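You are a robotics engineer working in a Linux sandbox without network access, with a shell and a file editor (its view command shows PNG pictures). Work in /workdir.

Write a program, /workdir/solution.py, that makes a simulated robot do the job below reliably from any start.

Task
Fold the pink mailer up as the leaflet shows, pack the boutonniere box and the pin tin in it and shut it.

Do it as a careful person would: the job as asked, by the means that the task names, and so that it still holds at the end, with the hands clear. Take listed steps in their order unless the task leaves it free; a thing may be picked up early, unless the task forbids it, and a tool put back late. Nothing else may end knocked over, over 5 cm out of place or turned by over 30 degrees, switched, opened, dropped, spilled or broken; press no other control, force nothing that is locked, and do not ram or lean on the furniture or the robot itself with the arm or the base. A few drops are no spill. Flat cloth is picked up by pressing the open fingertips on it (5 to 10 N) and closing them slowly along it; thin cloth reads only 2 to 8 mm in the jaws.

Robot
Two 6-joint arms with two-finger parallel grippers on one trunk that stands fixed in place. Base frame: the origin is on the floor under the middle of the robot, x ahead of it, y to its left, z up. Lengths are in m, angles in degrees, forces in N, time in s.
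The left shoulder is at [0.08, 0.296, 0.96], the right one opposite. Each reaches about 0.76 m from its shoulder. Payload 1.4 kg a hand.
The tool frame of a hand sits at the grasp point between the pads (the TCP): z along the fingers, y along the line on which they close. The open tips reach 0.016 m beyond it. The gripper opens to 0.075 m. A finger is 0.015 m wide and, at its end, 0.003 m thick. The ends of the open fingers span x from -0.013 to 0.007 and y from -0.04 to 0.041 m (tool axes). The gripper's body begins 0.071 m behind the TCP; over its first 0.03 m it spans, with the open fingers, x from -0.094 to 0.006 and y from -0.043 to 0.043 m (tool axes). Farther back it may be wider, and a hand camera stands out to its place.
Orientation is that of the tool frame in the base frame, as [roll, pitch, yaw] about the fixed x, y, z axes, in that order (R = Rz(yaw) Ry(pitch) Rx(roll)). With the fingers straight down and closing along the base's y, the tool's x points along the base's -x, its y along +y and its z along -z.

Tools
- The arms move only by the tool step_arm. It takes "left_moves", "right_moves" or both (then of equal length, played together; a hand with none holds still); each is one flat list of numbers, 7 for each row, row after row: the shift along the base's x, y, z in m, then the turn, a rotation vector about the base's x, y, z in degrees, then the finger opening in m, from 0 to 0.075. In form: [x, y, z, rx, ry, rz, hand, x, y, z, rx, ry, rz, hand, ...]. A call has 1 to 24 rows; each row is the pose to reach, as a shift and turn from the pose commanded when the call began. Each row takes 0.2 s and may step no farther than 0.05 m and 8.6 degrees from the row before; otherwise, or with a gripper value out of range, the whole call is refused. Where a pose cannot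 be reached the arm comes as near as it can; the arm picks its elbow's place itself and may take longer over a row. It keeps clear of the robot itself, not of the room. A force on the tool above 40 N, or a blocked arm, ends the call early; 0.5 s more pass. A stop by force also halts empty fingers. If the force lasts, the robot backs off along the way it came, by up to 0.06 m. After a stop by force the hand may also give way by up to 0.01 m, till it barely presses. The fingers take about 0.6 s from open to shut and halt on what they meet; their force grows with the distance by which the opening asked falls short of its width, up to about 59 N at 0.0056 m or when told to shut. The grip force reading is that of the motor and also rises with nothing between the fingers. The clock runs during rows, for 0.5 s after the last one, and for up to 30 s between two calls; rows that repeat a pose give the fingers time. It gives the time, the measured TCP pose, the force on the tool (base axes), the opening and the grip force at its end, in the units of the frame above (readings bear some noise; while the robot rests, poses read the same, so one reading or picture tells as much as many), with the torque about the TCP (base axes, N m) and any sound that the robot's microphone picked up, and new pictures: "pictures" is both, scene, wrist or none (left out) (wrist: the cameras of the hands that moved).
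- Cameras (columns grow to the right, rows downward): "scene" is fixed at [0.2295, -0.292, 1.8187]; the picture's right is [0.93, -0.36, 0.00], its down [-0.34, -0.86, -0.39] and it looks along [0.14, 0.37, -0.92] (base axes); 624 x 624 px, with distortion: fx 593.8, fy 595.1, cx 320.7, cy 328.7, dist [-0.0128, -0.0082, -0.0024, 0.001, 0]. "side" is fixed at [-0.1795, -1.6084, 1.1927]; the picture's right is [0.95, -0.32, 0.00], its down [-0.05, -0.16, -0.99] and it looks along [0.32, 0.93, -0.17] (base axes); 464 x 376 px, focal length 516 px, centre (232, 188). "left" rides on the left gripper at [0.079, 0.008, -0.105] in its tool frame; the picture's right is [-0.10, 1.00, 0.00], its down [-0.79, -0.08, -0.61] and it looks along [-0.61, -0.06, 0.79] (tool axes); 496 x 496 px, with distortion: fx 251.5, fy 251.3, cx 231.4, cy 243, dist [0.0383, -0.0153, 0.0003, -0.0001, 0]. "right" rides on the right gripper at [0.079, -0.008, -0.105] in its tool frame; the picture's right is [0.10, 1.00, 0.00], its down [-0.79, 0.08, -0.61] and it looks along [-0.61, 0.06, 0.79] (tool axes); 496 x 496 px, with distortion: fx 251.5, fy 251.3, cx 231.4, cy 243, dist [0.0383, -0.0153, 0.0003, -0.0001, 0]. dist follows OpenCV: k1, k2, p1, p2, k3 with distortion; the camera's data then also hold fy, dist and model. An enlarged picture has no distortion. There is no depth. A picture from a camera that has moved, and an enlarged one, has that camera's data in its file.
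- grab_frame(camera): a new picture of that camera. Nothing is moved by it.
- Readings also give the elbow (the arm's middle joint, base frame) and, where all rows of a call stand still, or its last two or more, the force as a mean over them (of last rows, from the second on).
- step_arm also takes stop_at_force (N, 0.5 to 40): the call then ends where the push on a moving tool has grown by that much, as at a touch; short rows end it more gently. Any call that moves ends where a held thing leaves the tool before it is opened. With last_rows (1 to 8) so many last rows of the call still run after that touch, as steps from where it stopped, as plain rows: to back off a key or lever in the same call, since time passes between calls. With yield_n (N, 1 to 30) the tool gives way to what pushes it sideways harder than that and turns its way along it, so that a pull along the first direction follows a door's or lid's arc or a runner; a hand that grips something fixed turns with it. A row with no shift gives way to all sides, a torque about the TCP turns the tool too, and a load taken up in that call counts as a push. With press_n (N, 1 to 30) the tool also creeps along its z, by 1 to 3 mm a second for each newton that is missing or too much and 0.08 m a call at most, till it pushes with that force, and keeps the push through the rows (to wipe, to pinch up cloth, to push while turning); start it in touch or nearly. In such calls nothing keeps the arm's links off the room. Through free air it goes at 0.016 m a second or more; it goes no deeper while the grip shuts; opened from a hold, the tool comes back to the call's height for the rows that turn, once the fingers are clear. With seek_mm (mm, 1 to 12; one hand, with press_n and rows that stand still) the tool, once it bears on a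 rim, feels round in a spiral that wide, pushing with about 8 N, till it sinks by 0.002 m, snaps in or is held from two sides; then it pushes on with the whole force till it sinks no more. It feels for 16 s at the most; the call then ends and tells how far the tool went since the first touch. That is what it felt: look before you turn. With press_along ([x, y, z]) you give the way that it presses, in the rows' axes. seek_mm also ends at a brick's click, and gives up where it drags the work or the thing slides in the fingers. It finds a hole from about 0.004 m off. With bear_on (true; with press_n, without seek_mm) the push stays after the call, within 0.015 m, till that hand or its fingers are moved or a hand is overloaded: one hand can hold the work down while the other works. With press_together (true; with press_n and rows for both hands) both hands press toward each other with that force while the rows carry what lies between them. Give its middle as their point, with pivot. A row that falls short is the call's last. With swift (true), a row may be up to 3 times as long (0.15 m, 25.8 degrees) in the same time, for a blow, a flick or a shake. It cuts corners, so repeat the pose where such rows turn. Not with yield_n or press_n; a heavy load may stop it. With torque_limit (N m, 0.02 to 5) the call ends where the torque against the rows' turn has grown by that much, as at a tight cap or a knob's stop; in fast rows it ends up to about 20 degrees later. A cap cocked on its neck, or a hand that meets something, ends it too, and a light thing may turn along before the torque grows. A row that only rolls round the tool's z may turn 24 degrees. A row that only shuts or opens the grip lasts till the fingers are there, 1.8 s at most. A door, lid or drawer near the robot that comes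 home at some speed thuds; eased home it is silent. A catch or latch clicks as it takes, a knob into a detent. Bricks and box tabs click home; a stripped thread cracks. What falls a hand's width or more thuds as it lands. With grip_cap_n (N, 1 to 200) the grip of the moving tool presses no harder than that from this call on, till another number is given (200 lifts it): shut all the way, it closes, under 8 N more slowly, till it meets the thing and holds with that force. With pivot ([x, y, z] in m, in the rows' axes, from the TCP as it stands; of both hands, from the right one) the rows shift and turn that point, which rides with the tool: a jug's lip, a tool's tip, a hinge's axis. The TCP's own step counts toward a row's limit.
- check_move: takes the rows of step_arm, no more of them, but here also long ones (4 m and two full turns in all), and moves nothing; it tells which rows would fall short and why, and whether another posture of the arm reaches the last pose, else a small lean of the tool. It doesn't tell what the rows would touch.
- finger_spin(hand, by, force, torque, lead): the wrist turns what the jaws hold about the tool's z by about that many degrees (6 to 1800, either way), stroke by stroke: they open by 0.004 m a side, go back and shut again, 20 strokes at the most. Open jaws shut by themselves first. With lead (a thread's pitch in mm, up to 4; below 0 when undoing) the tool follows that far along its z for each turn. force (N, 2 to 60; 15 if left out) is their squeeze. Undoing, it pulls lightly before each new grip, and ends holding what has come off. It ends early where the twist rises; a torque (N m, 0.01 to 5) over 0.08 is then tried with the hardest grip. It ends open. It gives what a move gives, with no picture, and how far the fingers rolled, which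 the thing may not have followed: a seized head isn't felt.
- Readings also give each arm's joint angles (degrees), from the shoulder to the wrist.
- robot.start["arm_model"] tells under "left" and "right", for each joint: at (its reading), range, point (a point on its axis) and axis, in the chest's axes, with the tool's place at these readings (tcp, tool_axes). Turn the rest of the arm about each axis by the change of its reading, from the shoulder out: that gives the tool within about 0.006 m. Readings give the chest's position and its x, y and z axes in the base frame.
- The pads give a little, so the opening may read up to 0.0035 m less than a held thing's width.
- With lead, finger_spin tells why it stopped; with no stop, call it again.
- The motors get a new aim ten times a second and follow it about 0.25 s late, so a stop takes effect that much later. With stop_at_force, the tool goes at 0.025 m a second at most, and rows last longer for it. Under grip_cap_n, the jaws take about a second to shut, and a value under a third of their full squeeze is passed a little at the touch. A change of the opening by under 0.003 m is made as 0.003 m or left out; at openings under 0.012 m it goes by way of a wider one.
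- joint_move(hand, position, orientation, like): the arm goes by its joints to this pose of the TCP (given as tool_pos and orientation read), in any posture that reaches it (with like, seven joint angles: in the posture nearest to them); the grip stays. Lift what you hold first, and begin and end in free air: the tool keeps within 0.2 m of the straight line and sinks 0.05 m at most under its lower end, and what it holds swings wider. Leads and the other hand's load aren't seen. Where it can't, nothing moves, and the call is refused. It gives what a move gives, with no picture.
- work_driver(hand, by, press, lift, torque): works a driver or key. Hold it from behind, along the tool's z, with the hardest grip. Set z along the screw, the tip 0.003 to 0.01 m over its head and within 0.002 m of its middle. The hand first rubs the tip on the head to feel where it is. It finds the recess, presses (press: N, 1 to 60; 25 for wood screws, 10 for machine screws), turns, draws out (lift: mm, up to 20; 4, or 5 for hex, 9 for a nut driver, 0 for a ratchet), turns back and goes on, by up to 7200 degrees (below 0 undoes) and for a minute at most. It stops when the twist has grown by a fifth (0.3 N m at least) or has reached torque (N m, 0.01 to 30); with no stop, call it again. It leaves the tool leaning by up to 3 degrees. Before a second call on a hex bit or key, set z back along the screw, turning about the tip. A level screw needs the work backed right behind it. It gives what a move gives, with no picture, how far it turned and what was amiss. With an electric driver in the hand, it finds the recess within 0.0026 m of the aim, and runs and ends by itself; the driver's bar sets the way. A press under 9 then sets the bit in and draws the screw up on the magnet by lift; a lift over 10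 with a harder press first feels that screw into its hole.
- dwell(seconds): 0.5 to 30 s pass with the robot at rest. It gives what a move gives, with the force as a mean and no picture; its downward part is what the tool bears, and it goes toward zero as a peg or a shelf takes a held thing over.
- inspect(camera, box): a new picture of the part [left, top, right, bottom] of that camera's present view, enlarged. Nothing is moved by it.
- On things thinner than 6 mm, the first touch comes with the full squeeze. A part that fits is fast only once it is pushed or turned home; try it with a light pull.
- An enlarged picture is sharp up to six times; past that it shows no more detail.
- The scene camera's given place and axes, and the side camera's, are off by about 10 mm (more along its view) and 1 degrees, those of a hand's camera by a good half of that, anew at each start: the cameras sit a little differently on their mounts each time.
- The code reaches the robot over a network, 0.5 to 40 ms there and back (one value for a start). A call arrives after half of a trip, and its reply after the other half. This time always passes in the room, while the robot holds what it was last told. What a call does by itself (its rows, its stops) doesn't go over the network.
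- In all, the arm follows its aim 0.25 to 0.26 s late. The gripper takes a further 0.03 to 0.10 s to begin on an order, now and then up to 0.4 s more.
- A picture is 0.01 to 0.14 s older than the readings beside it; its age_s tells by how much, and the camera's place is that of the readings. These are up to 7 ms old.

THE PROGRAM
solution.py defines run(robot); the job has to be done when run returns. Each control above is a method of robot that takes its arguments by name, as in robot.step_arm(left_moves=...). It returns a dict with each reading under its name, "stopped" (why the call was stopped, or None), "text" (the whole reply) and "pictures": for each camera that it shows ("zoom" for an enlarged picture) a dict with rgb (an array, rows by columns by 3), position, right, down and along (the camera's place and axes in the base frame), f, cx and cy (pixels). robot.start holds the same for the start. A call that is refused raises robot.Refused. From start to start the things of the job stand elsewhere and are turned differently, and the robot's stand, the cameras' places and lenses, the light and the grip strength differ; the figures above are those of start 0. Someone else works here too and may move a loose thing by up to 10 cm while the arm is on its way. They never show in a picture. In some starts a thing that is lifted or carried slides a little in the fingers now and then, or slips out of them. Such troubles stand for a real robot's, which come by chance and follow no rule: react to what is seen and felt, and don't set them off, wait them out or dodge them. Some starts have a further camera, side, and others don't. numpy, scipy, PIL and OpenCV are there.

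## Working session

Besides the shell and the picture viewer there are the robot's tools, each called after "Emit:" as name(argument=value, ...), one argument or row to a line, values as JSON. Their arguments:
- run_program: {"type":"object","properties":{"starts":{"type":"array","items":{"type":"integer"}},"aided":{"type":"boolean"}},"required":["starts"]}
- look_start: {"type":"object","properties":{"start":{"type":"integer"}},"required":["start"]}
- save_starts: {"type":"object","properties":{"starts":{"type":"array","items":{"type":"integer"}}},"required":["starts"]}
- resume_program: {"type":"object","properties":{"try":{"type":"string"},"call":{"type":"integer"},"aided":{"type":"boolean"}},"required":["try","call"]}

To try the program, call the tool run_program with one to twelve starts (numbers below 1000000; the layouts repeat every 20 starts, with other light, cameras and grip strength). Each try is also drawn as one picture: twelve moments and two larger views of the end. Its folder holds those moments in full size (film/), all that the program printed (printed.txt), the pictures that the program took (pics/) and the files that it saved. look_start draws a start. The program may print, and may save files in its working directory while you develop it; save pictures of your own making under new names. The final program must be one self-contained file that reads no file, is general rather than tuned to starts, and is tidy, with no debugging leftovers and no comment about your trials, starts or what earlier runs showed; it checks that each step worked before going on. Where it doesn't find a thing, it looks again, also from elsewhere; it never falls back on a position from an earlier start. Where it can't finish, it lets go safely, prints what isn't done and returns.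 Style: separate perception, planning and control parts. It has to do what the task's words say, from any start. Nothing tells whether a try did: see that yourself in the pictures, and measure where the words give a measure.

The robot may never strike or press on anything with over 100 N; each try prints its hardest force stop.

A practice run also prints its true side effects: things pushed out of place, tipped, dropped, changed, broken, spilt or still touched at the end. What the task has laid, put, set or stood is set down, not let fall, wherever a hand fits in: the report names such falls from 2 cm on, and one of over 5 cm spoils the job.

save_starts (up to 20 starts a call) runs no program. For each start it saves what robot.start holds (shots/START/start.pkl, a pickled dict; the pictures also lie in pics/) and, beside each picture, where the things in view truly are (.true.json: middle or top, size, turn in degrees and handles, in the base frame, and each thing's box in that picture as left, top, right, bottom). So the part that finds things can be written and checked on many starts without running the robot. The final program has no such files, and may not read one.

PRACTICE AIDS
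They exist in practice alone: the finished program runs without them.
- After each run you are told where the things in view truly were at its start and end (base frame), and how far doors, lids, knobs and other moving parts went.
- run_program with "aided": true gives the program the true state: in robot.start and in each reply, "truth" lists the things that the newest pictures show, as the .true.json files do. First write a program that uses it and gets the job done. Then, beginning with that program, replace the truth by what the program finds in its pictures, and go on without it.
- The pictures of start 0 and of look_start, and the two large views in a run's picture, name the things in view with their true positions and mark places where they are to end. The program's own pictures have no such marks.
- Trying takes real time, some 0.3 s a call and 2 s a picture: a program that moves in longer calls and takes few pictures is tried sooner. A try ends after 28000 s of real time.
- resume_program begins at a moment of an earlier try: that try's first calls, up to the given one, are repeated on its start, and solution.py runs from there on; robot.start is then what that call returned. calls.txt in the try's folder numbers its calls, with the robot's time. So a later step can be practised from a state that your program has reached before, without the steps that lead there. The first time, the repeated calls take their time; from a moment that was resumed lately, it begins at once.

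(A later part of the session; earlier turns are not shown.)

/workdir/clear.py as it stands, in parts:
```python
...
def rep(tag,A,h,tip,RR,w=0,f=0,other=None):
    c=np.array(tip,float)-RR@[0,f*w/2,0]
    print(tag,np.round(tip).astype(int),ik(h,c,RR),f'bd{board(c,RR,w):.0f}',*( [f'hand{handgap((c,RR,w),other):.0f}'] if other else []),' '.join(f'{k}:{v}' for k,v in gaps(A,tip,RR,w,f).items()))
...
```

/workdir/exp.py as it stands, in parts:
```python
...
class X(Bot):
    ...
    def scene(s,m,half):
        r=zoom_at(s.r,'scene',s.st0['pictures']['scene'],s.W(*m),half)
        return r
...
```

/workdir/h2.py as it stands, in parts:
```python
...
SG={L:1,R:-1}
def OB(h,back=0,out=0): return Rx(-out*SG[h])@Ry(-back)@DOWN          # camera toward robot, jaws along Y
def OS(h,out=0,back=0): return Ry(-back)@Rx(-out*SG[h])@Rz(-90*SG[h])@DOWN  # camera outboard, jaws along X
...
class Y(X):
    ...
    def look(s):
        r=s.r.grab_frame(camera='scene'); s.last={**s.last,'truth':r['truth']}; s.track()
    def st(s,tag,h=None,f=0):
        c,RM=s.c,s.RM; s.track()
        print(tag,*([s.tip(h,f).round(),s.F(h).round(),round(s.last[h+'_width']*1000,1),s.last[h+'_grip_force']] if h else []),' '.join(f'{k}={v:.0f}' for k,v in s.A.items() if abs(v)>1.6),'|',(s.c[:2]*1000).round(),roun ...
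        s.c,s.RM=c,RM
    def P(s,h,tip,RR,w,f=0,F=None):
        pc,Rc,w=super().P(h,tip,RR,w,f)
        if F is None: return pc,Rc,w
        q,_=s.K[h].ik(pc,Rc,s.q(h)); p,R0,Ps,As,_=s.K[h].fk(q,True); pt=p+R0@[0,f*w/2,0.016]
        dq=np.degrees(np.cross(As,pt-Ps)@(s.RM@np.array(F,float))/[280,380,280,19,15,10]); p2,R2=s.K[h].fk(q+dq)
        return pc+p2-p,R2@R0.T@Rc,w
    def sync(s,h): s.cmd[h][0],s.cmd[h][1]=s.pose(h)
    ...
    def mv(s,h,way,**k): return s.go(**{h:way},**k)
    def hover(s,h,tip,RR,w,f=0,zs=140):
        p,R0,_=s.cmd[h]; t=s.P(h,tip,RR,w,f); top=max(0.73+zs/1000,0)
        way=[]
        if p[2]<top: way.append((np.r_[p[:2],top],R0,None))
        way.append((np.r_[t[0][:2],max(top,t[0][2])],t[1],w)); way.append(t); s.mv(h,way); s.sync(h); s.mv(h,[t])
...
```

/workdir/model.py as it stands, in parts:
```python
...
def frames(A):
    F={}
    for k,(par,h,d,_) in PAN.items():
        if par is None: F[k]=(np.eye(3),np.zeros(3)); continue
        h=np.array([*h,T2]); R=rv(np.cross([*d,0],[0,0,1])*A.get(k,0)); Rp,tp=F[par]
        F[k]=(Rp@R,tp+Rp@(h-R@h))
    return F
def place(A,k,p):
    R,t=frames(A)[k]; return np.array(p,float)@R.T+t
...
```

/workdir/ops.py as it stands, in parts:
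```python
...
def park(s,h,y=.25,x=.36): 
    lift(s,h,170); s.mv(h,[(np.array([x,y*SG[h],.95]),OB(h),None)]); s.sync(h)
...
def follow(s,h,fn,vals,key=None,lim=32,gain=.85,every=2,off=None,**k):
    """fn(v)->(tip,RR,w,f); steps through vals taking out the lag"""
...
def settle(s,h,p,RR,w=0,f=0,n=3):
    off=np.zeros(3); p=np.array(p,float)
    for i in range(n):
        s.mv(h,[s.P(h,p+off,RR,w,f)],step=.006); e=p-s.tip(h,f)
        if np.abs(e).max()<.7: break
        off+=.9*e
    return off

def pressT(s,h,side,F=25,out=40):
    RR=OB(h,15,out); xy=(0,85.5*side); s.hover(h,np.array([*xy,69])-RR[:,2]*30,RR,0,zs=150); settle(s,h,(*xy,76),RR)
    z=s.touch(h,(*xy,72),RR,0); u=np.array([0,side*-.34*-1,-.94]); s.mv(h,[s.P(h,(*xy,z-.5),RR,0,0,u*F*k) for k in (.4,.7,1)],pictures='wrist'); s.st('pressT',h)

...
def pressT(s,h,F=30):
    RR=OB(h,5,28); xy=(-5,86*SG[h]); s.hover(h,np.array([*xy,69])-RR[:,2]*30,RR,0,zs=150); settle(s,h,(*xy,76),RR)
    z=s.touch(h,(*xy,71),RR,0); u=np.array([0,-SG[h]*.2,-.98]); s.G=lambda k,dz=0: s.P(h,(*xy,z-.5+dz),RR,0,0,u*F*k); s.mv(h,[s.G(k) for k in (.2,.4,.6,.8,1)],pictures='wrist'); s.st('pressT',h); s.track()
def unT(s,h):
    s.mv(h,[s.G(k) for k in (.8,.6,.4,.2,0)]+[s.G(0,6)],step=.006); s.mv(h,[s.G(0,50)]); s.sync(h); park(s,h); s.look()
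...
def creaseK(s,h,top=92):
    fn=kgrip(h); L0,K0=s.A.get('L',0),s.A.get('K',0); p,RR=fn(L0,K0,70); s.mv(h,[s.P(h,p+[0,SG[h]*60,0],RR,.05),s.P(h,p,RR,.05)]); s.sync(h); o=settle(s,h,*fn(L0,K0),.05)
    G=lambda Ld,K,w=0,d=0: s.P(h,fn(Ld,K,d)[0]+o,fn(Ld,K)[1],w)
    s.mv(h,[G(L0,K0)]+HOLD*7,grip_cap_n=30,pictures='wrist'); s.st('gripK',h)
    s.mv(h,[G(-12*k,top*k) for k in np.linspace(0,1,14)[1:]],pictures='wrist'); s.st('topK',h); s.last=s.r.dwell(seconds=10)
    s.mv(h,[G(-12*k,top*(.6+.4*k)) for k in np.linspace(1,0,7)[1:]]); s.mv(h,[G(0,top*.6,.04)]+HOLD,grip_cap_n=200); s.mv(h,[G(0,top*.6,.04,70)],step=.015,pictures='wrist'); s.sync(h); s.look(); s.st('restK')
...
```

```bash
cd /workdir; cat lib.py exp.py clear.py; cat last.sh mont.py; ls runs | tail -8; ls runs/054_start3 runs/054_start3/pics | head -60
```

```text
import numpy as np, pickle, time, re
np.set_printoptions(suppress=True,linewidth=160)
from scipy.spatial.transform import Rotation as Rot
def rv(v): return Rot.from_rotvec(np.radians(v)).as_matrix()
def Rx(a): return rv([a,0,0])
def Ry(a): return rv([0,a,0])
def Rz(a): return rv([0,0,a])
def rpy(o): return Rot.from_euler('xyz',o,degrees=True).as_matrix()
def torpy(R): return Rot.from_matrix(R).as_euler('xyz',degrees=True)
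def logR(R): return np.degrees(Rot.from_matrix(R).as_rotvec())
DOWN=np.diag([-1.,1,-1])
J=[0,1,3,4,5,6]
class Kin:
    def __init__(s,start,side):
        m=start['arm_model'][side]
        s.q0=np.array(m['at'])[J]; s.lim=np.array(m['range'])[J]
        s.P=np.array(m['point'])[J]+[0,0,0.96]; s.A=np.array(m['axis'])[J]; s.A/=np.linalg.norm(s.A,axis=1)[:,None]
        s.p0=np.array(m['tcp'])+[0,0,0.96]; s.R0=Rot.from_matrix(np.array(m['tool_axes']).T).as_matrix()
    def fk(s,q,full=False):
        R=np.eye(3); t=np.zeros(3); Ps=[];As=[];Ts=[]
        for i in range(6):
            Ps.append(R@s.P[i]+t); As.append(R@s.A[i])
            Ri=rv(s.A[i]*(q[i]-s.q0[i]))
            t=t+R@(s.P[i]-Ri@s.P[i]); R=R@Ri; Ts.append((R,t))
        if full: return R@s.p0+t,R@s.R0,np.array(Ps),np.array(As),Ts
        return R@s.p0+t,R@s.R0
    def ik(s,p,R,q=None):
        q=np.array(s.q0 if q is None else q,float)
        for it in range(60):
            pp,RR,Ps,As,_=s.fk(q,True)
            e=np.r_[p-pp,0.2*np.radians(logR(R@RR.T))]
            if np.linalg.norm(e)<1e-4: break
            Jm=np.vstack([np.cross(As,pp-Ps).T,0.2*As.T])
            dq=np.degrees(np.linalg.solve(Jm.T@Jm+1e-5*np.eye(6),Jm.T@e))
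            dq*=min(1,20/np.abs(dq).max())
            q=np.clip(q+dq,s.lim[:,0],s.lim[:,1])
        return q,np.linalg.norm(e)
class Bot:
    def __init__(s,robot,cmd=None):
        s.r=robot; s.last=robot.start; s.log=[]
        s.cmd=cmd or {h:[np.array(s.last[h+'_tool_pos']),rpy(s.last[h+'_orientation']),min(0.075,s.last[h+'_width'])] for h in ('left','right')}
    def pose(s,h): return np.array(s.last[h+'_tool_pos']),rpy(s.last[h+'_orientation'])
    def dense(s,h,way,step,ang):
        p,R,w=s.cmd[h]; out=[]
        for (p1,R1,w1) in way:
            p1=p if p1 is None else np.array(p1,float); R1=R if R1 is None else R1; w1=w if w1 is None else w1
            d=logR(R1@R.T); n=max(1,int(np.ceil(max(np.linalg.norm(p1-p)/step,np.linalg.norm(d)/ang))))
            for k in range(1,n+1): out.append((p+(p1-p)*k/n,rv(d*k/n)@R,w+(w1-w)*k/n))
            p,R,w=p1,R1,w1
        return out
    def go(s,left=None,right=None,step=0.04,ang=8,pictures=None,**kw):
        D={h:s.dense(h,w,step,ang) for h,w in (('left',left),('right',right)) if w}
        n=max(len(d) for d in D.values())
        for h in D: D[h]+= [D[h][-1]]*(n-len(D[h]))
        for i in range(0,n,24):
            a={}
            for h in D:
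                p,R,w=s.cmd[h]
                a[h+'_moves']=[float(x) for (p1,R1,w1) in D[h][i:i+24] for x in (*(p1-p),*logR(R1@R.T),min(0.075,max(0,w1)))]
            if pictures and i+24>=n: a['pictures']=pictures
            r=s.r.step_arm(**a,**kw); s.last=r
            for h in D: s.cmd[h]=list(D[h][i:i+24][-1])
            odd=[l for l in r['text'].split('\n') if not re.match(r'(t:|left_|right_|chest|stops so far|left joints allow|right joints allow)',l)]
            if odd: print('NOTE',' / '.join(odd)[:160])
            if r['stopped'] or any('row ' in l for l in odd):
                for h in D: s.cmd[h][0],s.cmd[h][1]=s.pose(h)
                break
        return r
    def show(s,h,tag=''):
        p,R=s.pose(h); c=s.cmd[h]
        print(tag,h,'t',s.last['t'],'p',np.round(p,4),'err',np.round((p-c[0])*1000,1),'rot',np.round(logR(R@c[1].T),1),'F',s.last[h+'_wrist_force'],'w',s.last[h+'_width'],'g',s.last[h+'_grip_force'])
def truth(r): return {t['name'].replace('pink mailer ',''):t for t in r.get('truth',[])}
import cv2
def camR(c): return np.array([c['right'],c['down'],c['along']],float)
def project(c,P):
    d=(np.atleast_2d(P)-np.array(c['position']))@camR(c).T
    x=d[:,0]/d[:,2]; y=d[:,1]/d[:,2]
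    if 'dist' in c:
        k1,k2,p1,p2,k3=c['dist']; r=x*x+y*y; g=1+k1*r+k2*r*r+k3*r**3
        x,y=x*g+2*p1*x*y+p2*(r+2*x*x),y*g+p1*(r+2*y*y)+2*p2*x*y
    return np.c_[c['cx']+c['f']*x,c['cy']+c.get('fy',c['f'])*y]
def zoom_at(robot,cam,c,P,half):
    u,v=project(c,P)[0]; H,W=c['rgb'].shape[:2]; hv=half*H/W
    u=np.clip(u,half,W-half); v=np.clip(v,hv,H-hv)
    return robot.inspect(camera=cam,box=[int(u-half),int(v-hv),int(u+half),int(v+hv)])
def Mframe(T):
    m=T['pink mailer']; return np.array(m['centre'][:2]+[0.73]),Rz(m['yaw']+90)
import os,re
def startno(): return int(re.search(r'start(\d+)',os.getcwd()).group(1))
SH={'outer wall':'O','inner wall':'I','wall top':'T','front ear':'FE','back ear':'BE','lid wing':'W','front wall':'F','back wall':'B','tuck flap':'K','left ':'l','right ':'r'}
def short(k):
    for a,b in SH.items(): k=k.replace(a,b)
    return k
def state(r):
    T=truth(r); m=T.get('pink mailer',{})
    return ' '.join(f"{short(k)}={v['now']:.0f}" for k,v in sorted(T.items()) if 'now' in v and abs(v['now'])>0.4)+f" | {m.get('centre')} {m.get('yaw')} {m.get('tilt')}"
def tcp(tip,R): return tip-R@[0,0,0.016]
from vis0 import *
from tips import tip_offset
def skew(t): return np.array([[0,-t[2],t[1]],[t[2],0,-t[0]],[-t[1],t[0],0]])
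def feats(K,q,pc=None):
    p,R,Ps,As,Ts=K.fk(q,True); pc=p if pc is None else pc
    Js=np.vstack([np.cross(As,pc-Ps).T,As.T])
    com=[(Ps[1]+Ps[2])/2,(Ps[2]+Ps[3])/2,(Ps[3]+Ps[4])/2,Ps[5],p+R@[-0.04,0,-0.1]]; ms=[1.2,1.0,0.4,0.4,0.6]
    G=np.array([sum(ms[k]*np.cross(com[k]-Ps[j],[0,0,-9.8])@As[j] for k in range(max(j-1,0),5)) for j in range(6)])
    M=np.zeros((6,6)); M[:3,:3]=R; M[3:,3:]=R
    B=np.eye(6); B[:3,3:]=-skew(pc-Ps[0])
    return np.hstack([M,Js,Js*G*0.3,B*([.1]*3+[.3]*3)])
def makecal(sn):
    res=pickle.load(open(f'fit{sn}.pkl','rb')); st,out=pickle.load(open(f'runs/011_start{sn}/cal.pkl','rb')); cal={}
    for h in ('left','right'):
        K=Kin(st,h); A=[];b=[]
        for hh,r,c,c2,n,m,C in res:
            if hh!=h: continue
            q=np.array(r[h+'_joint angles'])[J]; pc=np.array(c['position']); e=np.r_[c2['position']-pc,np.radians(logR(camR(c2).T@camR(c)))]
            W=np.linalg.cholesky(np.linalg.inv(C+np.diag([1e-3]*3+[3e-3]*3)**2)).T; A.append(W@feats(K,q,pc)); b.append(W@e)
        A=np.array(A);b=np.array(b); w=np.ones(len(A)); sg=np.r_[[.005]*3,[.01]*3,[0.03]*18]
        for it in range(4):
            x=np.linalg.lstsq(np.vstack([(A*w[:,None,None]).reshape(-1,24),np.diag(1/sg)]),np.r_[(b*w[:,None]).ravel(),np.zeros(24)],rcond=None)[0]
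            w=1/np.sqrt(1+((b-A@x)**2).sum(1)/6)
        O=[tip_offset(r['pictures'][h],np.array(r[h+'_tool_pos']),rpy(r[h+'_orientation']),r[h+'_width']) for hh,r in out if hh==h]
        cal[h]=(x,np.median([o for o in O if o is not None],0))
    pickle.dump(cal,open(f'cal{sn}.pkl','wb'))
class X(Bot):
    """true-frame control in mailer coordinates (mm), tip = fingertip centre"""
    def __init__(s,robot):
        super().__init__(robot); sn=startno(); s.st0=pickle.load(open(f'/workdir/shots/{sn}/start.pkl','rb'))
        s.cal=pickle.load(open(f'/workdir/cal{sn}.pkl','rb')); s.K={h:Kin(s.st0,h) for h in s.cal}
        cwd=os.getcwd(); os.chdir('/workdir'); s.c,s.RM=exactM(sn); os.chdir(cwd); s.c0,s.RM0=s.c.copy(),s.RM.copy(); s.T0=truth({'truth':__import__('json').load(open(f'/workdir/shots/{sn}/pics/000_scene.true.json'))['things']})['pink mailer']
        s.T={}; s.track()
    def track(s):
        m=truth(s.last).get('pink mailer')
        if m: s.c=s.c0+np.r_[np.array(m['centre'][:2])-s.T0['centre'][:2],0]; s.RM=Rz(m['yaw']-s.T0['yaw'])@s.RM0
    def W(s,x,y,z): return s.c+s.RM@np.array([x,y,z])/1000
    def true(s,h,p,R,q):
        x,t=s.cal[h]; m=np.array([0.079,0.008 if h=='left' else -0.008,-0.105]); pc=p+R@m
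        e=feats(s.K[h],q,pc)@x; R2=rv(np.degrees(e[3:]))@R
        return pc+e[:3]-R2@(m+t),R2
    def q(s,h): return np.array(s.last[h+'_joint angles'])[J]
    def P(s,h,tip,RR,w,f=0):
        """f=-1/+1: the pad of the finger on that side of tool y; 0: centre"""
        R=s.RM@RR; p=s.W(*tip)-R@[0,f*w/2,0.016]; pc,Rc=p,R; q=s.q(h)
        for it in range(3):
            q,e=s.K[h].ik(pc,Rc,q); pt,Rt=s.true(h,pc,Rc,q); pc=pc+p-pt; Rc=R@Rt.T@Rc
        if e>2e-3: print('IK',h,np.round(tip),round(e,3),q.round())
        return (pc,Rc,w)
    def tip(s,h,f=0):
        p,R=s.true(h,*s.pose(h),s.q(h)); return s.RM.T@(p+R@[0,f*s.last[h+'_width']/2,0.016]-s.c)*1000
    def F(s,h): return s.RM.T@np.array(s.last[h+'_wrist_force'])
    def st(s,tag,h=None,f=0):
        print(tag,*([s.tip(h,f).round(1),s.F(h).round()] if h else []),state(s.last).split('|')[0])
    def side(s,m,half): return zoom_at(s.r,'side',s.st0['pictures']['side'],s.W(*m),half)
    def scene(s,m,half):
        r=zoom_at(s.r,'scene',s.st0['pictures']['scene'],s.W(*m),half)
        return r
if __name__=='__main__':
    makecal(3); makecal(14)
from h2 import *
def sdf(P,w):
    """P: points in tool axes, mm, origin tip centre"""
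    x,y,d=P[:,0],np.abs(P[:,1]),-P[:,2]
    def box(*c):
        c=np.array(c); return np.where(c.max(0)>0,np.linalg.norm(np.maximum(c,0),axis=0),c.max(0))
    fl=np.interp(d,[0,40,58],[6,46,94]); th=np.interp(d,[0,28,70],[2,7,25])
    sl=np.where(d<40,.707,np.where(d<58,.35,1)); y1=y-w/2
    fin=box(x-6,(-x-fl)*sl,-y1,(y1-th)*.95,-d,d-82)
    return np.min([fin,box(x-6,-94-x,y-42,80-d,d-105),box(np.hypot(x+44,y)-32,105-d,d-260),box(-44-x,x-70,y-8,138-d,d-152),box(65-x,x-105,y-20,118-d,d-152)],0)
PTS={}
for k,v in PAN.items():
    poly=np.array(v[3]); E=[]
    for a,b in zip(poly,np.roll(poly,-1,0)): E+=list(np.linspace(a,b,int(np.linalg.norm(b-a)/1.5)+2))
    g=np.mgrid[poly[:,0].min():poly[:,0].max():3,poly[:,1].min():poly[:,1].max():3].reshape(2,-1).T
    p=np.vstack([E,g[inpoly(poly,g)]]); PTS[k]=np.vstack([np.c_[p,np.full(len(p),z)] for z in (0,3)])
def gaps(A,tip,RR,w=0,f=0,lim=12):
    Fr=frames(A); c=np.array(tip,float)-RR@[0,f*w/2,0]; out={}
    for k,(Rk,t) in Fr.items():
        P=(PTS[k]@Rk.T+t-c)@RR; s=sdf(P,w); i=s.argmin()
        if s[i]<lim: out[k]=f'{s[i]:.0f}@d{-P[i,2]:.0f}'
    C=cloud(w)@RR.T+c
    if C[:,2].min()<lim: out['tab']=f'{C[:,2].min():.0f}'
    return out
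def handgap(a,b):
    (t1,R1,w1),(t2,R2,w2)=a,b
    return min(sdf((cloud(w1)@R1.T+t1-np.array(t2))@R2,w2).min(),sdf((cloud(w2)@R2.T+t2-np.array(t1))@R1,w1).min())
def board(tip,RR,w,xc=413):
    c=cloud(w); C=c@RR.T+tip+[xc,0,730]; return (np.linalg.norm(np.maximum(np.c_[C[:,0]-150,np.abs(C[:,2]-848)-20],0),axis=1)-np.where(c[:,0]>20,10,35)).min()
ST=pickle.load(open('/workdir/shots/3/start.pkl','rb')); KK={h:Kin(ST,h) for h in (L,R)}
def ik(h,tip,RR):
    r=[ik1(h,tip,RR,x,y) for x,y in ((405,25*SG[h]),(445,-25*SG[h]))]
    return min(r,key=lambda t:-1 if 'F' in t else float(t[1:]))
def ik1(h,tip,RR,xc,yc):
    K=KK[h]; p=(np.array(tip)+[xc,yc,730])/1000-RR@[0,0,.016]; q,e=K.ik(p,RR)
    return f"m{np.minimum(q-K.lim[:,0],K.lim[:,1]-q).min():.0f}"+(f' FAIL{e*1000:.0f}' if e>1e-3 else '')
def rep(tag,A,h,tip,RR,w=0,f=0,other=None):
    c=np.array(tip,float)-RR@[0,f*w/2,0]
    print(tag,np.round(tip).astype(int),ik(h,c,RR),f'bd{board(c,RR,w):.0f}',*( [f'hand{handgap((c,RR,w),other):.0f}'] if other else []),' '.join(f'{k}:{v}' for k,v in gaps(A,tip,RR,w,f).items()))
def rack(tip,RR,w,yc=0):
    C=cloud(w)@RR.T+tip+[415,yc,730]; return np.linalg.norm(np.maximum(np.c_[C[:,0]-420,352-C[:,1],C[:,2]-882],0),axis=1).min()
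#!/bin/bash
# usage: last.sh cols size [glob]  -> montage of newest run's pictures
d=$(ls -d /workdir/runs/* | tail -1); cd $d/pics; python3 /workdir/mont.py /workdir/v/a.png $1 $2 $(ls ${3:-*}.png | grep -v ^000)
import sys
from PIL import Image, ImageDraw
out=sys.argv[1]; cols=int(sys.argv[2]); size=int(sys.argv[3]); fs=sys.argv[4:]
rows=(len(fs)+cols-1)//cols
W=Image.new('RGB',(size*cols,size*rows))
for i,f in enumerate(fs):
    im=Image.open(f).convert('RGB'); s=size/max(im.size); im=im.resize((int(im.size[0]*s),int(im.size[1]*s)),Image.LANCZOS)
    ImageDraw.Draw(im).text((3,3),f.split('/')[-1],fill=(255,255,0))
    W.paste(im,(size*(i%cols),size*(i//cols)))
W.save(out)
047_start3
048_start3
049_start3
050_start3
051_start3
052_start3
053_start3
054_start3
runs/054_start3:
calls.txt
film
film.png
pics
printed.txt
solution.py

runs/054_start3/pics:
810_scene.json
810_scene.png
811_scene.json
811_scene.png
821_right.json
821_right.png
826_left.json
826_left.png
827_left.json
827_left.png
831_left.json
831_left.png
832_scene.json
832_scene.png
838_left.json
838_left.png
842_left.json
842_left.png
843_left.json
843_left.png
845_left.json
845_left.png
846_scene.json
846_scene.png
852_left.json
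852_left.png
854_left.json
854_left.png
856_left.json
856_left.png
858_left.json
858_left.png
860_left.json
860_left.png
862_left.json
862_left.png
864_left.json
864_left.png
866_left.json
866_left.png
867_left.json
867_left.png
869_left.json
869_left.png
870_scene.json
870_scene.png
875_scene.json
875_scene.png
877_scene.json
877_scene.png
```

View /workdir/start0/pics/000_scene.png

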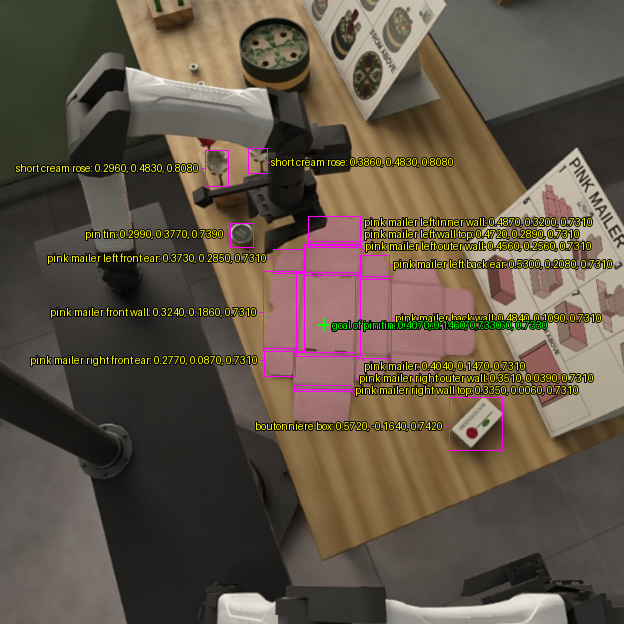

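View /workdir/runs/054_start3/film.png

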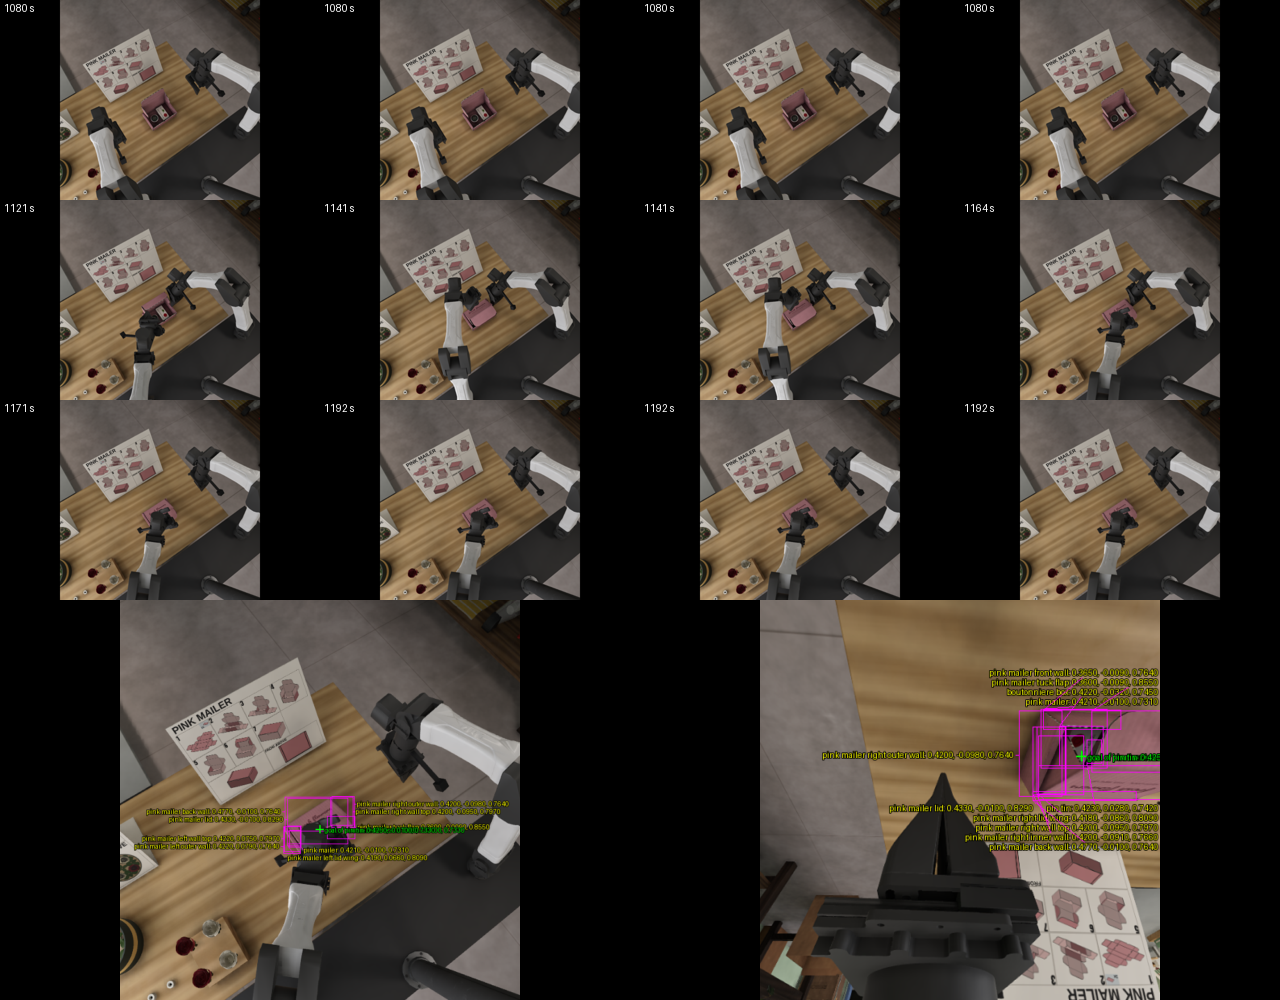

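```bash
cd /workdir; cat runs/054_start3/printed.txt | cut -c1-200; cat solution.py; cat runs/054_start3/calls.txt | sed -n '730,880p' | cut -c1-100 | awk 'NR%6==0'
```

```text
pressT [ -9. -86.  65.] [ 1. -5. 25.] 0.0 42.2 F=90 B=89 lFE=90 lBE=90 lO=90 lT=80 lI=90 rO=90 rT=80 rI=99 rFE=90 rBE=90 lW=93 rW=93 | [420. -12.] -0.1
gripK [ 61.  25. 213.] [-0.  1.  1.] 2.1 32.6 F=90 B=89 lFE=90 lBE=90 lO=90 lT=80 lI=99 rO=90 rT=81 rI=99 rFE=90 rBE=90 lW=93 rW=93 | [420. -12.] -0.2
topK [ 46.  24. 182.] [-1.  3.  3.] 2.4 33.4 F=90 B=88 lFE=90 lBE=90 lO=90 lT=80 lI=99 rO=90 rT=81 rI=99 rFE=91 rBE=90 lW=93 rW=93 L=-10 K=91 | [421. -12.] -0.5
restK F=90 B=89 lFE=90 lBE=90 lO=90 lT=80 lI=99 rO=90 rT=81 rI=99 rFE=91 rBE=91 lW=93 rW=93 K=53 | [421. -11.] -0.4
IK left [ 81.  45. 216.] 0.01 [ 20.  72.   2.  88.  42. -63.]
NOTE left hand out of reach, approached as far as the arm can: row 11 (row 11: joint 4 at its end (1 is at the shoulder); short by 0.021 m and 0.0 degrees)
IK left [ 77.  -5. 161.] 0.007 [ 25.  78.   2.  88.  43. -55.]
27: L=25 K=53 e [-1  0  0] off [8 0 1]
63: L=64 K=53 e [ 3 -1  1] off [ 8 -1  1]
72: L=71 K=53 e [ 2 -1  0] off [ 8 -1  1]
restL F=90 B=91 lFE=90 lBE=90 lO=90 lT=80 lI=99 rO=90 rT=81 rI=98 rFE=91 rBE=91 lW=93 rW=93 L=41 K=53 | [421. -11.] -0.4
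0: L=45 K=53 e [0 0 1] off [ 0  1 -3]
2: L=53 K=53 e [-1 -2  2] off [ 0 -1  0]
2: L=58 K=53 e [-2  0  0] off [-2 -1  0]
4: L=63 K=53 e [-1  0  0] off [-4 -1  0]
4: L=66 K=53 e [ 1  1 -2] off [-4  0 -2]
6: L=70 K=53 e [ 5  2 -1] off [ 1  2 -3]
6: L=78 K=53 e [6 1 1] off [ 9  3 -2]
8: L=86 K=52 e [3 2 0] off [10  3  0]
8: L=87 K=47 e [ 1  9 -7] off [ 7  6 -3]
tucked [-52. -15.  78.] [-4.  2.  5.] 43.8 1.0 F=90 B=90 lFE=90 lBE=90 lO=90 lT=80 lI=99 rO=90 rT=81 rI=98 rFE=91 rBE=91 lW=93 rW=93 L=87 K=47 | [421. -10.] -0.6
in F=90 B=90 lFE=90 lBE=90 lO=90 lT=80 lI=99 rO=90 rT=81 rI=98 rFE=91 rBE=91 lW=93 rW=93 L=55 K=47 | [421. -10.] -0.6
end F=90 B=90 lFE=90 lBE=90 lO=90 lT=80 lI=99 rO=90 rT=81 rI=98 rFE=91 rBE=91 lW=93 rW=92 L=54 K=47 | [421. -10.] -0.6
import sys,os; sys.path.insert(0,'/workdir')
from ops import *
def run(robot):
    b=Y(robot); b.look(); pressT(b,R); creaseK(b,L); creaseL(b,L); shut(b,L); unT(b,R); b.last=robot.dwell(seconds=20); b.look(); b.st('end'); b.save()
735 1082.7 s step_arm
741 1088.0 s step_arm
747 1098.4 s step_arm
753 1120.6 s step_arm
759 1128.5 s step_arm
765 1134.2 s step_arm
771 1144.1 s step_arm
777 1148.9 s step_arm
783 1155.4 s step_arm
789 1161.4 s step_arm
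795 1169.6 s step_arm
```

```bash
cd /workdir; cat > t.py <<'E'
from clear import *
def pose(h,Ld,K,r,e,out,bmin=-8,bmax=50,c=0,y=-5):
    A=dict(F=90,B=90.5,L=Ld,K=K,lW=93,rW=93,lO=90,rO=90,lT=81,rT=81,lI=99,rI=99,lFE=90,rFE=90,lBE=90,rBE=90)
    p=place(A,'K',[231.8+r,y*SG[h],0]); d=place(A,'L',[231.8-e,0,-c])-p
    b=np.clip(np.degrees(np.arctan2(d[2],d[0])),bmin,bmax); RR=OS(h,out,b); n=-frames(A)['L'][0][:,2]; u=np.array([np.cos(np.radians(b)),0,np.sin(np.radians(b))])
    w=(d@n)/(u@n); return A,p+4.2*np.array([-u[2],0,u[0]]),RR,w,int(-np.sign(RR[0,1])),b
for out in (25,35,45):
  print('out',out)
  for Ld,K in ((5,125),(15,125),(30,125),(45,125),(60,120),(70,114)):
    A,p,RR,w,f,b=pose(L,Ld,K,36,28,out)
    rep(f'{Ld} {K} b{b:.0f} w{w:.0f}',A,L,p,RR,w,f,other=(np.array([-5,-86,66.]),OB(R,5,28),0))
E
python3 t.py
```

```text
out 25
5 125 b-8 w33 [ 18  -5 158] m9 FAIL13 bd242 hand44 L:1@d-0 K:2@d-2
15 125 b0 w33 [  2  -5 150] m25 bd216 hand43 L:1@d0 K:2@d-2
30 125 b15 w33 [-17  -5 134] m55 bd176 hand42 L:1@d0 K:2@d-2
45 125 b30 w33 [-32  -5 112] m50 bd126 hand32 L:1@d0 K:2@d-2
60 120 b42 w35 [-44  -5  88] m37 bd81 hand24 L:1@d0 K:2@d-2
70 114 b48 w38 [-50  -5  71] m32 bd46 hand27 F:4@d4 L:1@d0 K:2@d-2
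out 35
5 125 b-8 w33 [ 18  -5 158] m17 bd239 hand64 L:1@d1 K:1@d-1
15 125 b0 w33 [  2  -5 150] m39 bd214 hand63 L:1@d1 K:1@d-1
30 125 b15 w33 [-17  -5 134] m62 bd176 hand60 L:1@d1 K:1@d-1
45 125 b30 w33 [-32  -5 112] m43 bd126 hand60 L:1@d1 K:1@d-1
60 120 b42 w35 [-44  -5  88] m31 bd79 hand65 L:1@d1 K:1@d-1
70 114 b48 w38 [-50  -5  71] m26 bd46 hand48 F:4@d5 L:1@d1 K:1@d-1
out 45
5 125 b-8 w33 [ 18  -5 158] m34 bd236 hand69 L:0@d2 K:0@d0
15 125 b0 w33 [  2  -5 150] m49 bd212 hand67 L:1@d2 K:0@d0
30 125 b15 w33 [-17  -5 134] m55 bd176 hand64 L:1@d2 K:0@d0
45 125 b30 w33 [-32  -5 112] m37 bd126 hand63 L:1@d2 K:0@d0
60 120 b42 w35 [-44  -5  88] m26 bd78 hand68 L:1@d2 K:0@d0
70 114 b48 w38 [-50  -5  71] m22 bd46 hand75 F:3@d8 L:1@d2 K:0@d0
```

```bash
cd /workdir; cat >> ops.py <<'E'
def lidfn2(h,tab,r=38,e=28,y=-5):
    tab=np.array(tab,float)
    def fn(u):
        Ld,K,c,Nf,Nr=[np.interp(u,range(len(tab)),c) for c in tab.T]; A=dict(B=90.5,L=Ld,K=K); Fr=frames(A); nk=-Fr['K'][0][:,2]; nl=-Fr['L'][0][:,2]
        p=place(A,'K',[231.8+r,y*SG[h],0]); d=place(A,'L',[231.8-e,0,-c])-p
        b=np.clip(np.degrees(np.arctan2(d[2],d[0])),-8,46); RR=OS(h,45,b); v=np.array([np.cos(np.radians(b)),0,np.sin(np.radians(b))])
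        return p+4.2*np.array([-v[2],0,v[0]]),RR,min(75,(d@nl)/(v@nl))/1000,int(-np.sign(RR[0,1])),-nk*Nf-nl*Nr
    return fn
def shut2(s,h):
    L0,K0=s.A['L'],s.A['K']
    fn=lidfn2(h,[(L0,K0,22,0,0),(L0+7,K0+8,18,1.5,0),(12,78,14,3,0),(11,92,9,3.5,0),(9,108,4,3.5,0),(9,126,0,3.5,3),(25,126,0,3.5,8),(40,126,0,3.5,8),(52,124,0,3.5,8),(62,120,0,3.5,8),(70,114,0,3.5,8)])
    p,RR,w,f,_=fn(0); q=p+[0,0,20]; s.mv(h,[s.P(h,q+[0,0,35],RR,w,f)]); s.sync(h); s.mv(h,[s.P(h,q,RR,w,f)],step=.015); o=settle(s,h,p+[0,0,4],RR,w,f)
    off=follow(s,h,fn,np.arange(0,10.1,.5),['L','K'],every=2,off=o,lim=14,gain=.6); s.st('tucked',h,f)
    if s.A['K']<95 or s.A['L']<62: return
    def g(a):
        A=dict(B=90.5,L=a); RR=OS(h,45,np.interp(a,[70,90],[46,30])); n=-frames(A)['L'][0][:,2]
        return place(A,'L',[231.8-30,-5*SG[h],0])+n*3.5,RR,np.interp(a,[70,78],[w1,.06]),-f,-n*6
    w1=fn(10)[2]
    off=follow(s,h,g,[72,76,80,84,88,90,91],['L','K'],every=1,off=off,lim=20,gain=.8); s.st('pressed',h,-f); s.last=s.r.dwell(seconds=10); print(s.last.get('heard'))
    p,RR,w,f,F=g(90); s.mv(h,[s.P(h,p+[0,0,4],RR,w,f)],step=.005); s.mv(h,[s.P(h,p+[0,0,70],RR,w,f)],step=.01); s.sync(h); park(s,h); s.look(); s.st('shut')
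E
cat > solution.py <<'E'
import sys,os; sys.path.insert(0,'/workdir')
from ops import *
def run(robot):
    b=Y(robot); b.look(); pressT(b,R); creaseK(b,L); shut2(b,L); unT(b,R); b.last=robot.dwell(seconds=20); b.look(); b.st('end')
E
python3 -c "
import pickle
A=dict(F=90,B=90,L=0,K=0,lW=93,rW=93,lO=90,rO=90,lT=80,rT=80,lI=99,rI=99,lFE=90,rFE=90,lBE=90,rBE=90); pickle.dump(A,open('angles.pkl','wb'))"
```

```text
(no output)
```

Emit:
resume_program(
  try="049_start3",
  call=732,
  aided=true,
)

```text
start 3: the program ran to its end; ended at 1204 s after 68 calls; force stops 1, the hardest at 52 N; side effects: none; picture: runs/055_start3/film.png
truly, at the start (base frame, m): pink mailer middle [0.357, -0.023, 0.731], turned -95.0 degrees; boutonniere box middle [0.467, -0.245, 0.742], turned 132.0 degrees; pink mailer inside top [0.361, -0.023, 0.733], turned -95.0 degrees; pin tin middle [0.489, 0.353, 0.739], turned 49.0 degrees; pink mailer left wall top middle [0.371, 0.134, 0.731], turned to 0.0 degrees (shut 90.0, open 0.0); pink mailer left inner wall middle [0.374, 0.169, 0.731], turned to 0.0 degrees (shut 90.0, open 0.0); pink mailer left outer wall middle [0.368, 0.098, 0.731], turned to -0.0 degrees (shut 90.0, open 0.0); pink mailer left front ear middle [0.279, 0.095, 0.731], turned to -0.0 degrees (shut 90.0, open 0.0); pink mailer left back ear middle [0.454, 0.079, 0.731], turned to 0.0 degrees (shut 90.0, open 0.0); short cream rose middle [0.336, 0.383, 0.808], turned -90.0 degrees; short cream rose middle [0.246, 0.383, 0.808], turned -90.0 degrees; pink mailer front wall middle [0.269, -0.015, 0.731], turned to 0.0 degrees (shut 90.0, open 0.0); pink mailer left lid wing middle [0.542, 0.062, 0.731], turned to 0.0 degrees (shut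 90.0, open 0.0); pink mailer back wall middle [0.446, -0.031, 0.731], turned to -0.0 degrees (shut 90.0, open 0.0); short red rose middle [0.336, 0.459, 0.808], turned -90.0 degrees; pink mailer lid middle [0.533, -0.038, 0.731], turned to -0.0 degrees (shut 90.0, open 0.0)
truly, at the end (base frame, m): pink mailer middle [0.42, -0.009, 0.731], turned -88.0 degrees; boutonniere box middle [0.424, -0.032, 0.745], turned -178.0 degrees; short cream rose middle [0.336, 0.383, 0.808], turned -90.0 degrees; pink mailer right wall top middle [0.424, -0.094, 0.797], turned to 86.5 degrees (shut 90.0, open 0.0); short red rose middle [0.336, 0.459, 0.808], turned -90.0 degrees; pink mailer left wall top middle [0.416, 0.077, 0.797], turned to 80.5 degrees (shut 90.0, open 0.0); pink mailer right lid wing middle [0.42, -0.085, 0.784], turned to 92.7 degrees (shut 90.0, open 0.0); pink mailer right front ear middle [0.392, -0.095, 0.763], turned to 89.5 degrees (shut 90.0, open 0.0); pink mailer right outer wall middle [0.424, -0.097, 0.764], turned to 89.6 degrees (shut 90.0, open 0.0); pink mailer right inner wall middle [0.423, -0.09, 0.765], turned to 92.9 degrees (shut 90.0, open 0.0); pink mailer left lid wing middle [0.413, 0.067, 0.784], turned to 92.5 degrees (shut 90.0, open 0.0); short red rose middle [0.246, 0.459, 0.808], turned -90.0 degrees; pink mailer left outer wall middle [0.416, 0.08, 0.764], turned to 89.6 degrees (shut 90.0, open 0.0); pink mailer left inner wall middle [0.416, 0.073, 0.766], turned to 98.8 degrees (shut 90.0, open 0.0); rose rack middle [0.29, 0.422, 0.755], turned -90.0 degrees; pink mailer lid middle [0.421, -0.009, 0.807], turned to 77.4 degrees (shut 90.0, open 0.0)
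truly, parts that move: pink mailer left wall top turns from 90 (shut) to 0 (open) degrees: 0 at the start, 0 to 80.5 on the way, 80.5 at the end; pink mailer left inner wall turns from 90 (shut) to 0 (open) degrees: 0 at the start, 0 to 98.9 on the way, 98.8 at the end; pink mailer left outer wall turns from 90 (shut) to 0 (open) degrees: -0 at the start, -0 to 89.7 on the way, 89.6 at the end; pink mailer left front ear turns from 90 (shut) to 0 (open) degrees: -0 at the start, -0 to 89.5 on the way, 89.5 at the end; pink mailer left back ear turns from 90 (shut) to 0 (open) degrees: 0 at the start, 0 to 89.5 on the way, 89.5 at the end; pink mailer front wall turns from 90 (shut) to 0 (open) degrees: 0 at the start, 0 to 91.2 on the way, 89.5 at the end; pink mailer left lid wing turns from 90 (shut) to 0 (open) degrees: 0 at the start, 0 to 92.7 on the way, 92.5 at the end; pink mailer back wall turns from 90 (shut) to 0 (open) degrees: -0 at the start, -0 to 91.2 on the way, 91.1 at the end
pressT [ -9. -86.  66.] [ 0. -6. 26.] 0.0 41.2 F=90 B=89 lW=93 rW=93 lO=90 rO=90 lT=80 rT=83 lI=99 rI=97 lFE=90 rFE=90 lBE=90 rBE=90 | [421. -12.] -0.2
gripK [ 62.  24. 211.] [-3.  2.  0.] 2.4 32.7 F=90 B=89 lW=93 rW=93 lO=90 rO=90 lT=80 rT=86 lI=99 rI=95 lFE=90 rFE=90 lBE=90 rBE=90 | [421. -12.] -0.3
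topK [ 48.  25. 181.] [-1.  2.  2.] 2.4 33.5 F=90 B=88 L=-10 K=92 lW=93 rW=93 lO=90 rO=90 lT=80 rT=86 lI=99 rI=94 lFE=90 rFE=91 lBE=90 rBE=90 | [421. -11.] -0.4
restK F=90 B=89 K=54 lW=93 rW=93 lO=90 rO=90 lT=80 rT=86 lI=99 rI=93 lFE=90 rFE=91 lBE=90 rBE=91 | [420. -11.] -0.1
0: L=6 K=60 e [1 0 0] off [1 1 0]
2: L=9 K=74 e [-1 -1  1] off [ 1 -1  0]
2: L=11 K=86 e [1 0 0] off [ 1 -2  2]
4: L=9 K=100 e [-1  1  1] off [ 0 -2  1]
4: L=9 K=111 e [ 0  1 -2] off [ 1 -1 -1]
6: L=20 K=123 e [6 2 1] off [7 1 0]
6: L=37 K=122 e [ 5 -1  3] off [13  2  3]
8: L=51 K=123 e [ 3 -1  5] off [12  0  7]
8: L=58 K=121 e [ 1 -2  1] off [12 -1  8]
10: L=70 K=111 e [ 3 -3  4] off [10 -3  9]
10: L=75 K=108 e [ 2 -3  4] off [10 -4  9]
tucked [-52.  -3.  65.] [-2. -1.  4.] 38.7 2.1 F=90 B=91 L=75 K=108 lW=93 rW=93 lO=90 rO=90 lT=80 rT=87 lI=99 rI=93 lFE=90 rFE=91 lBE=90 rBE=91 | [421. -10.] -0.4
72: L=75 K=104 e [ 0 -1  5] off [10 -5 14]
76: L=69 K=104 e [-6  1 -5] off [ 5 -4  9]
80: L=68 K=104 e [ -9   0 -12] off [-2 -4 -1]
84: L=67 K=106 e [-11   0 -15] off [-11  -4 -13]
NOTE stopped in row 3 (left hand): the force on the tool passed its limit at 52 N (the readings are from after the stop); the commanded pose is now the measured one
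88: L=65 K=106 e [-17  -1 -26] off [-12  -2 -16] mv[ 5. -0.] -0
90: L=66 K=106 e [-13  12 -17] off [-12   4 -16] mv[  6. -13.] 1
91: L=66 K=106 e [-13  11 -20] off [-11   6 -16] mv[  6. -13.] 1
pressed [-18.  -3.  90.] [-2.  5. 21.] 59.4 0.0 F=91 B=91 L=66 K=106 lW=93 rW=107 lO=90 rO=90 lT=80 rT=86 lI=99 rI=93 lFE=90 rFE=90 lBE=90 rBE=91 | [426. -24.] 1.0
None
shut F=90 B=91 L=80 K=98 lW=93 rW=108 lO=90 rO=90 lT=80 rT=86 lI=99 rI=93 lFE=90 rFE=90 lBE=90 rBE=91 | [418. -19.] 2.3
end F=90 B=91 L=80 K=98 lW=92 rW=93 lO=90 rO=90 lT=80 rT=86 lI=99 rI=93 lFE=90 rFE=90 lBE=90 rBE=91 | [420.  -9.] 2.6
```

```bash
cd /workdir; tail -2 runs/055_start3/calls.txt
cat > solution.py <<'E'
import sys,os; sys.path.insert(0,'/workdir')
from ops import *
def run(robot):
    s=Y(robot); s.look(); s.st('0'); h=L
    RR=OB(h,15,15); top=lambda a: place(dict(B=90.5,L=a),'L',[215,0,0])+[0,0,2]; s.hover(h,top(75)+[0,0,15],RR,0,zs=150)
    for a,F in ((80,2),(84,4),(87,5),(90,6),(90,9),(90,13),(90,18)):
        s.mv(h,[s.P(h,top(a),RR,0,0,(0,0,-F))],step=.004,pictures='wrist'); s.look(); s.st(f'{a} {F}',h); print(s.last.get('heard'))
    s.last=s.r.dwell(seconds=10)
    s.mv(h,[s.P(h,top(90)+[0,0,5],RR,0)],step=.005); s.mv(h,[s.P(h,top(90)+[0,0,70],RR,0)]); s.sync(h); park(s,h); s.look(); s.st('shut'); s.last=s.r.dwell(seconds=30); s.look(); s.st('end'); s.scene((0,0,60),60)
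E
python3 -c "
import pickle
A=dict(F=90,B=90,L=78,K=100,lW=93,rW=93,lO=90,rO=90,lT=80,rT=86,lI=99,rI=93,lFE=90,rFE=90,lBE=90,rBE=90); pickle.dump(A,open('angles.pkl','wb'))"
```

```text
799 1203.6 s dwell
800 1203.6 s grab_frame
```

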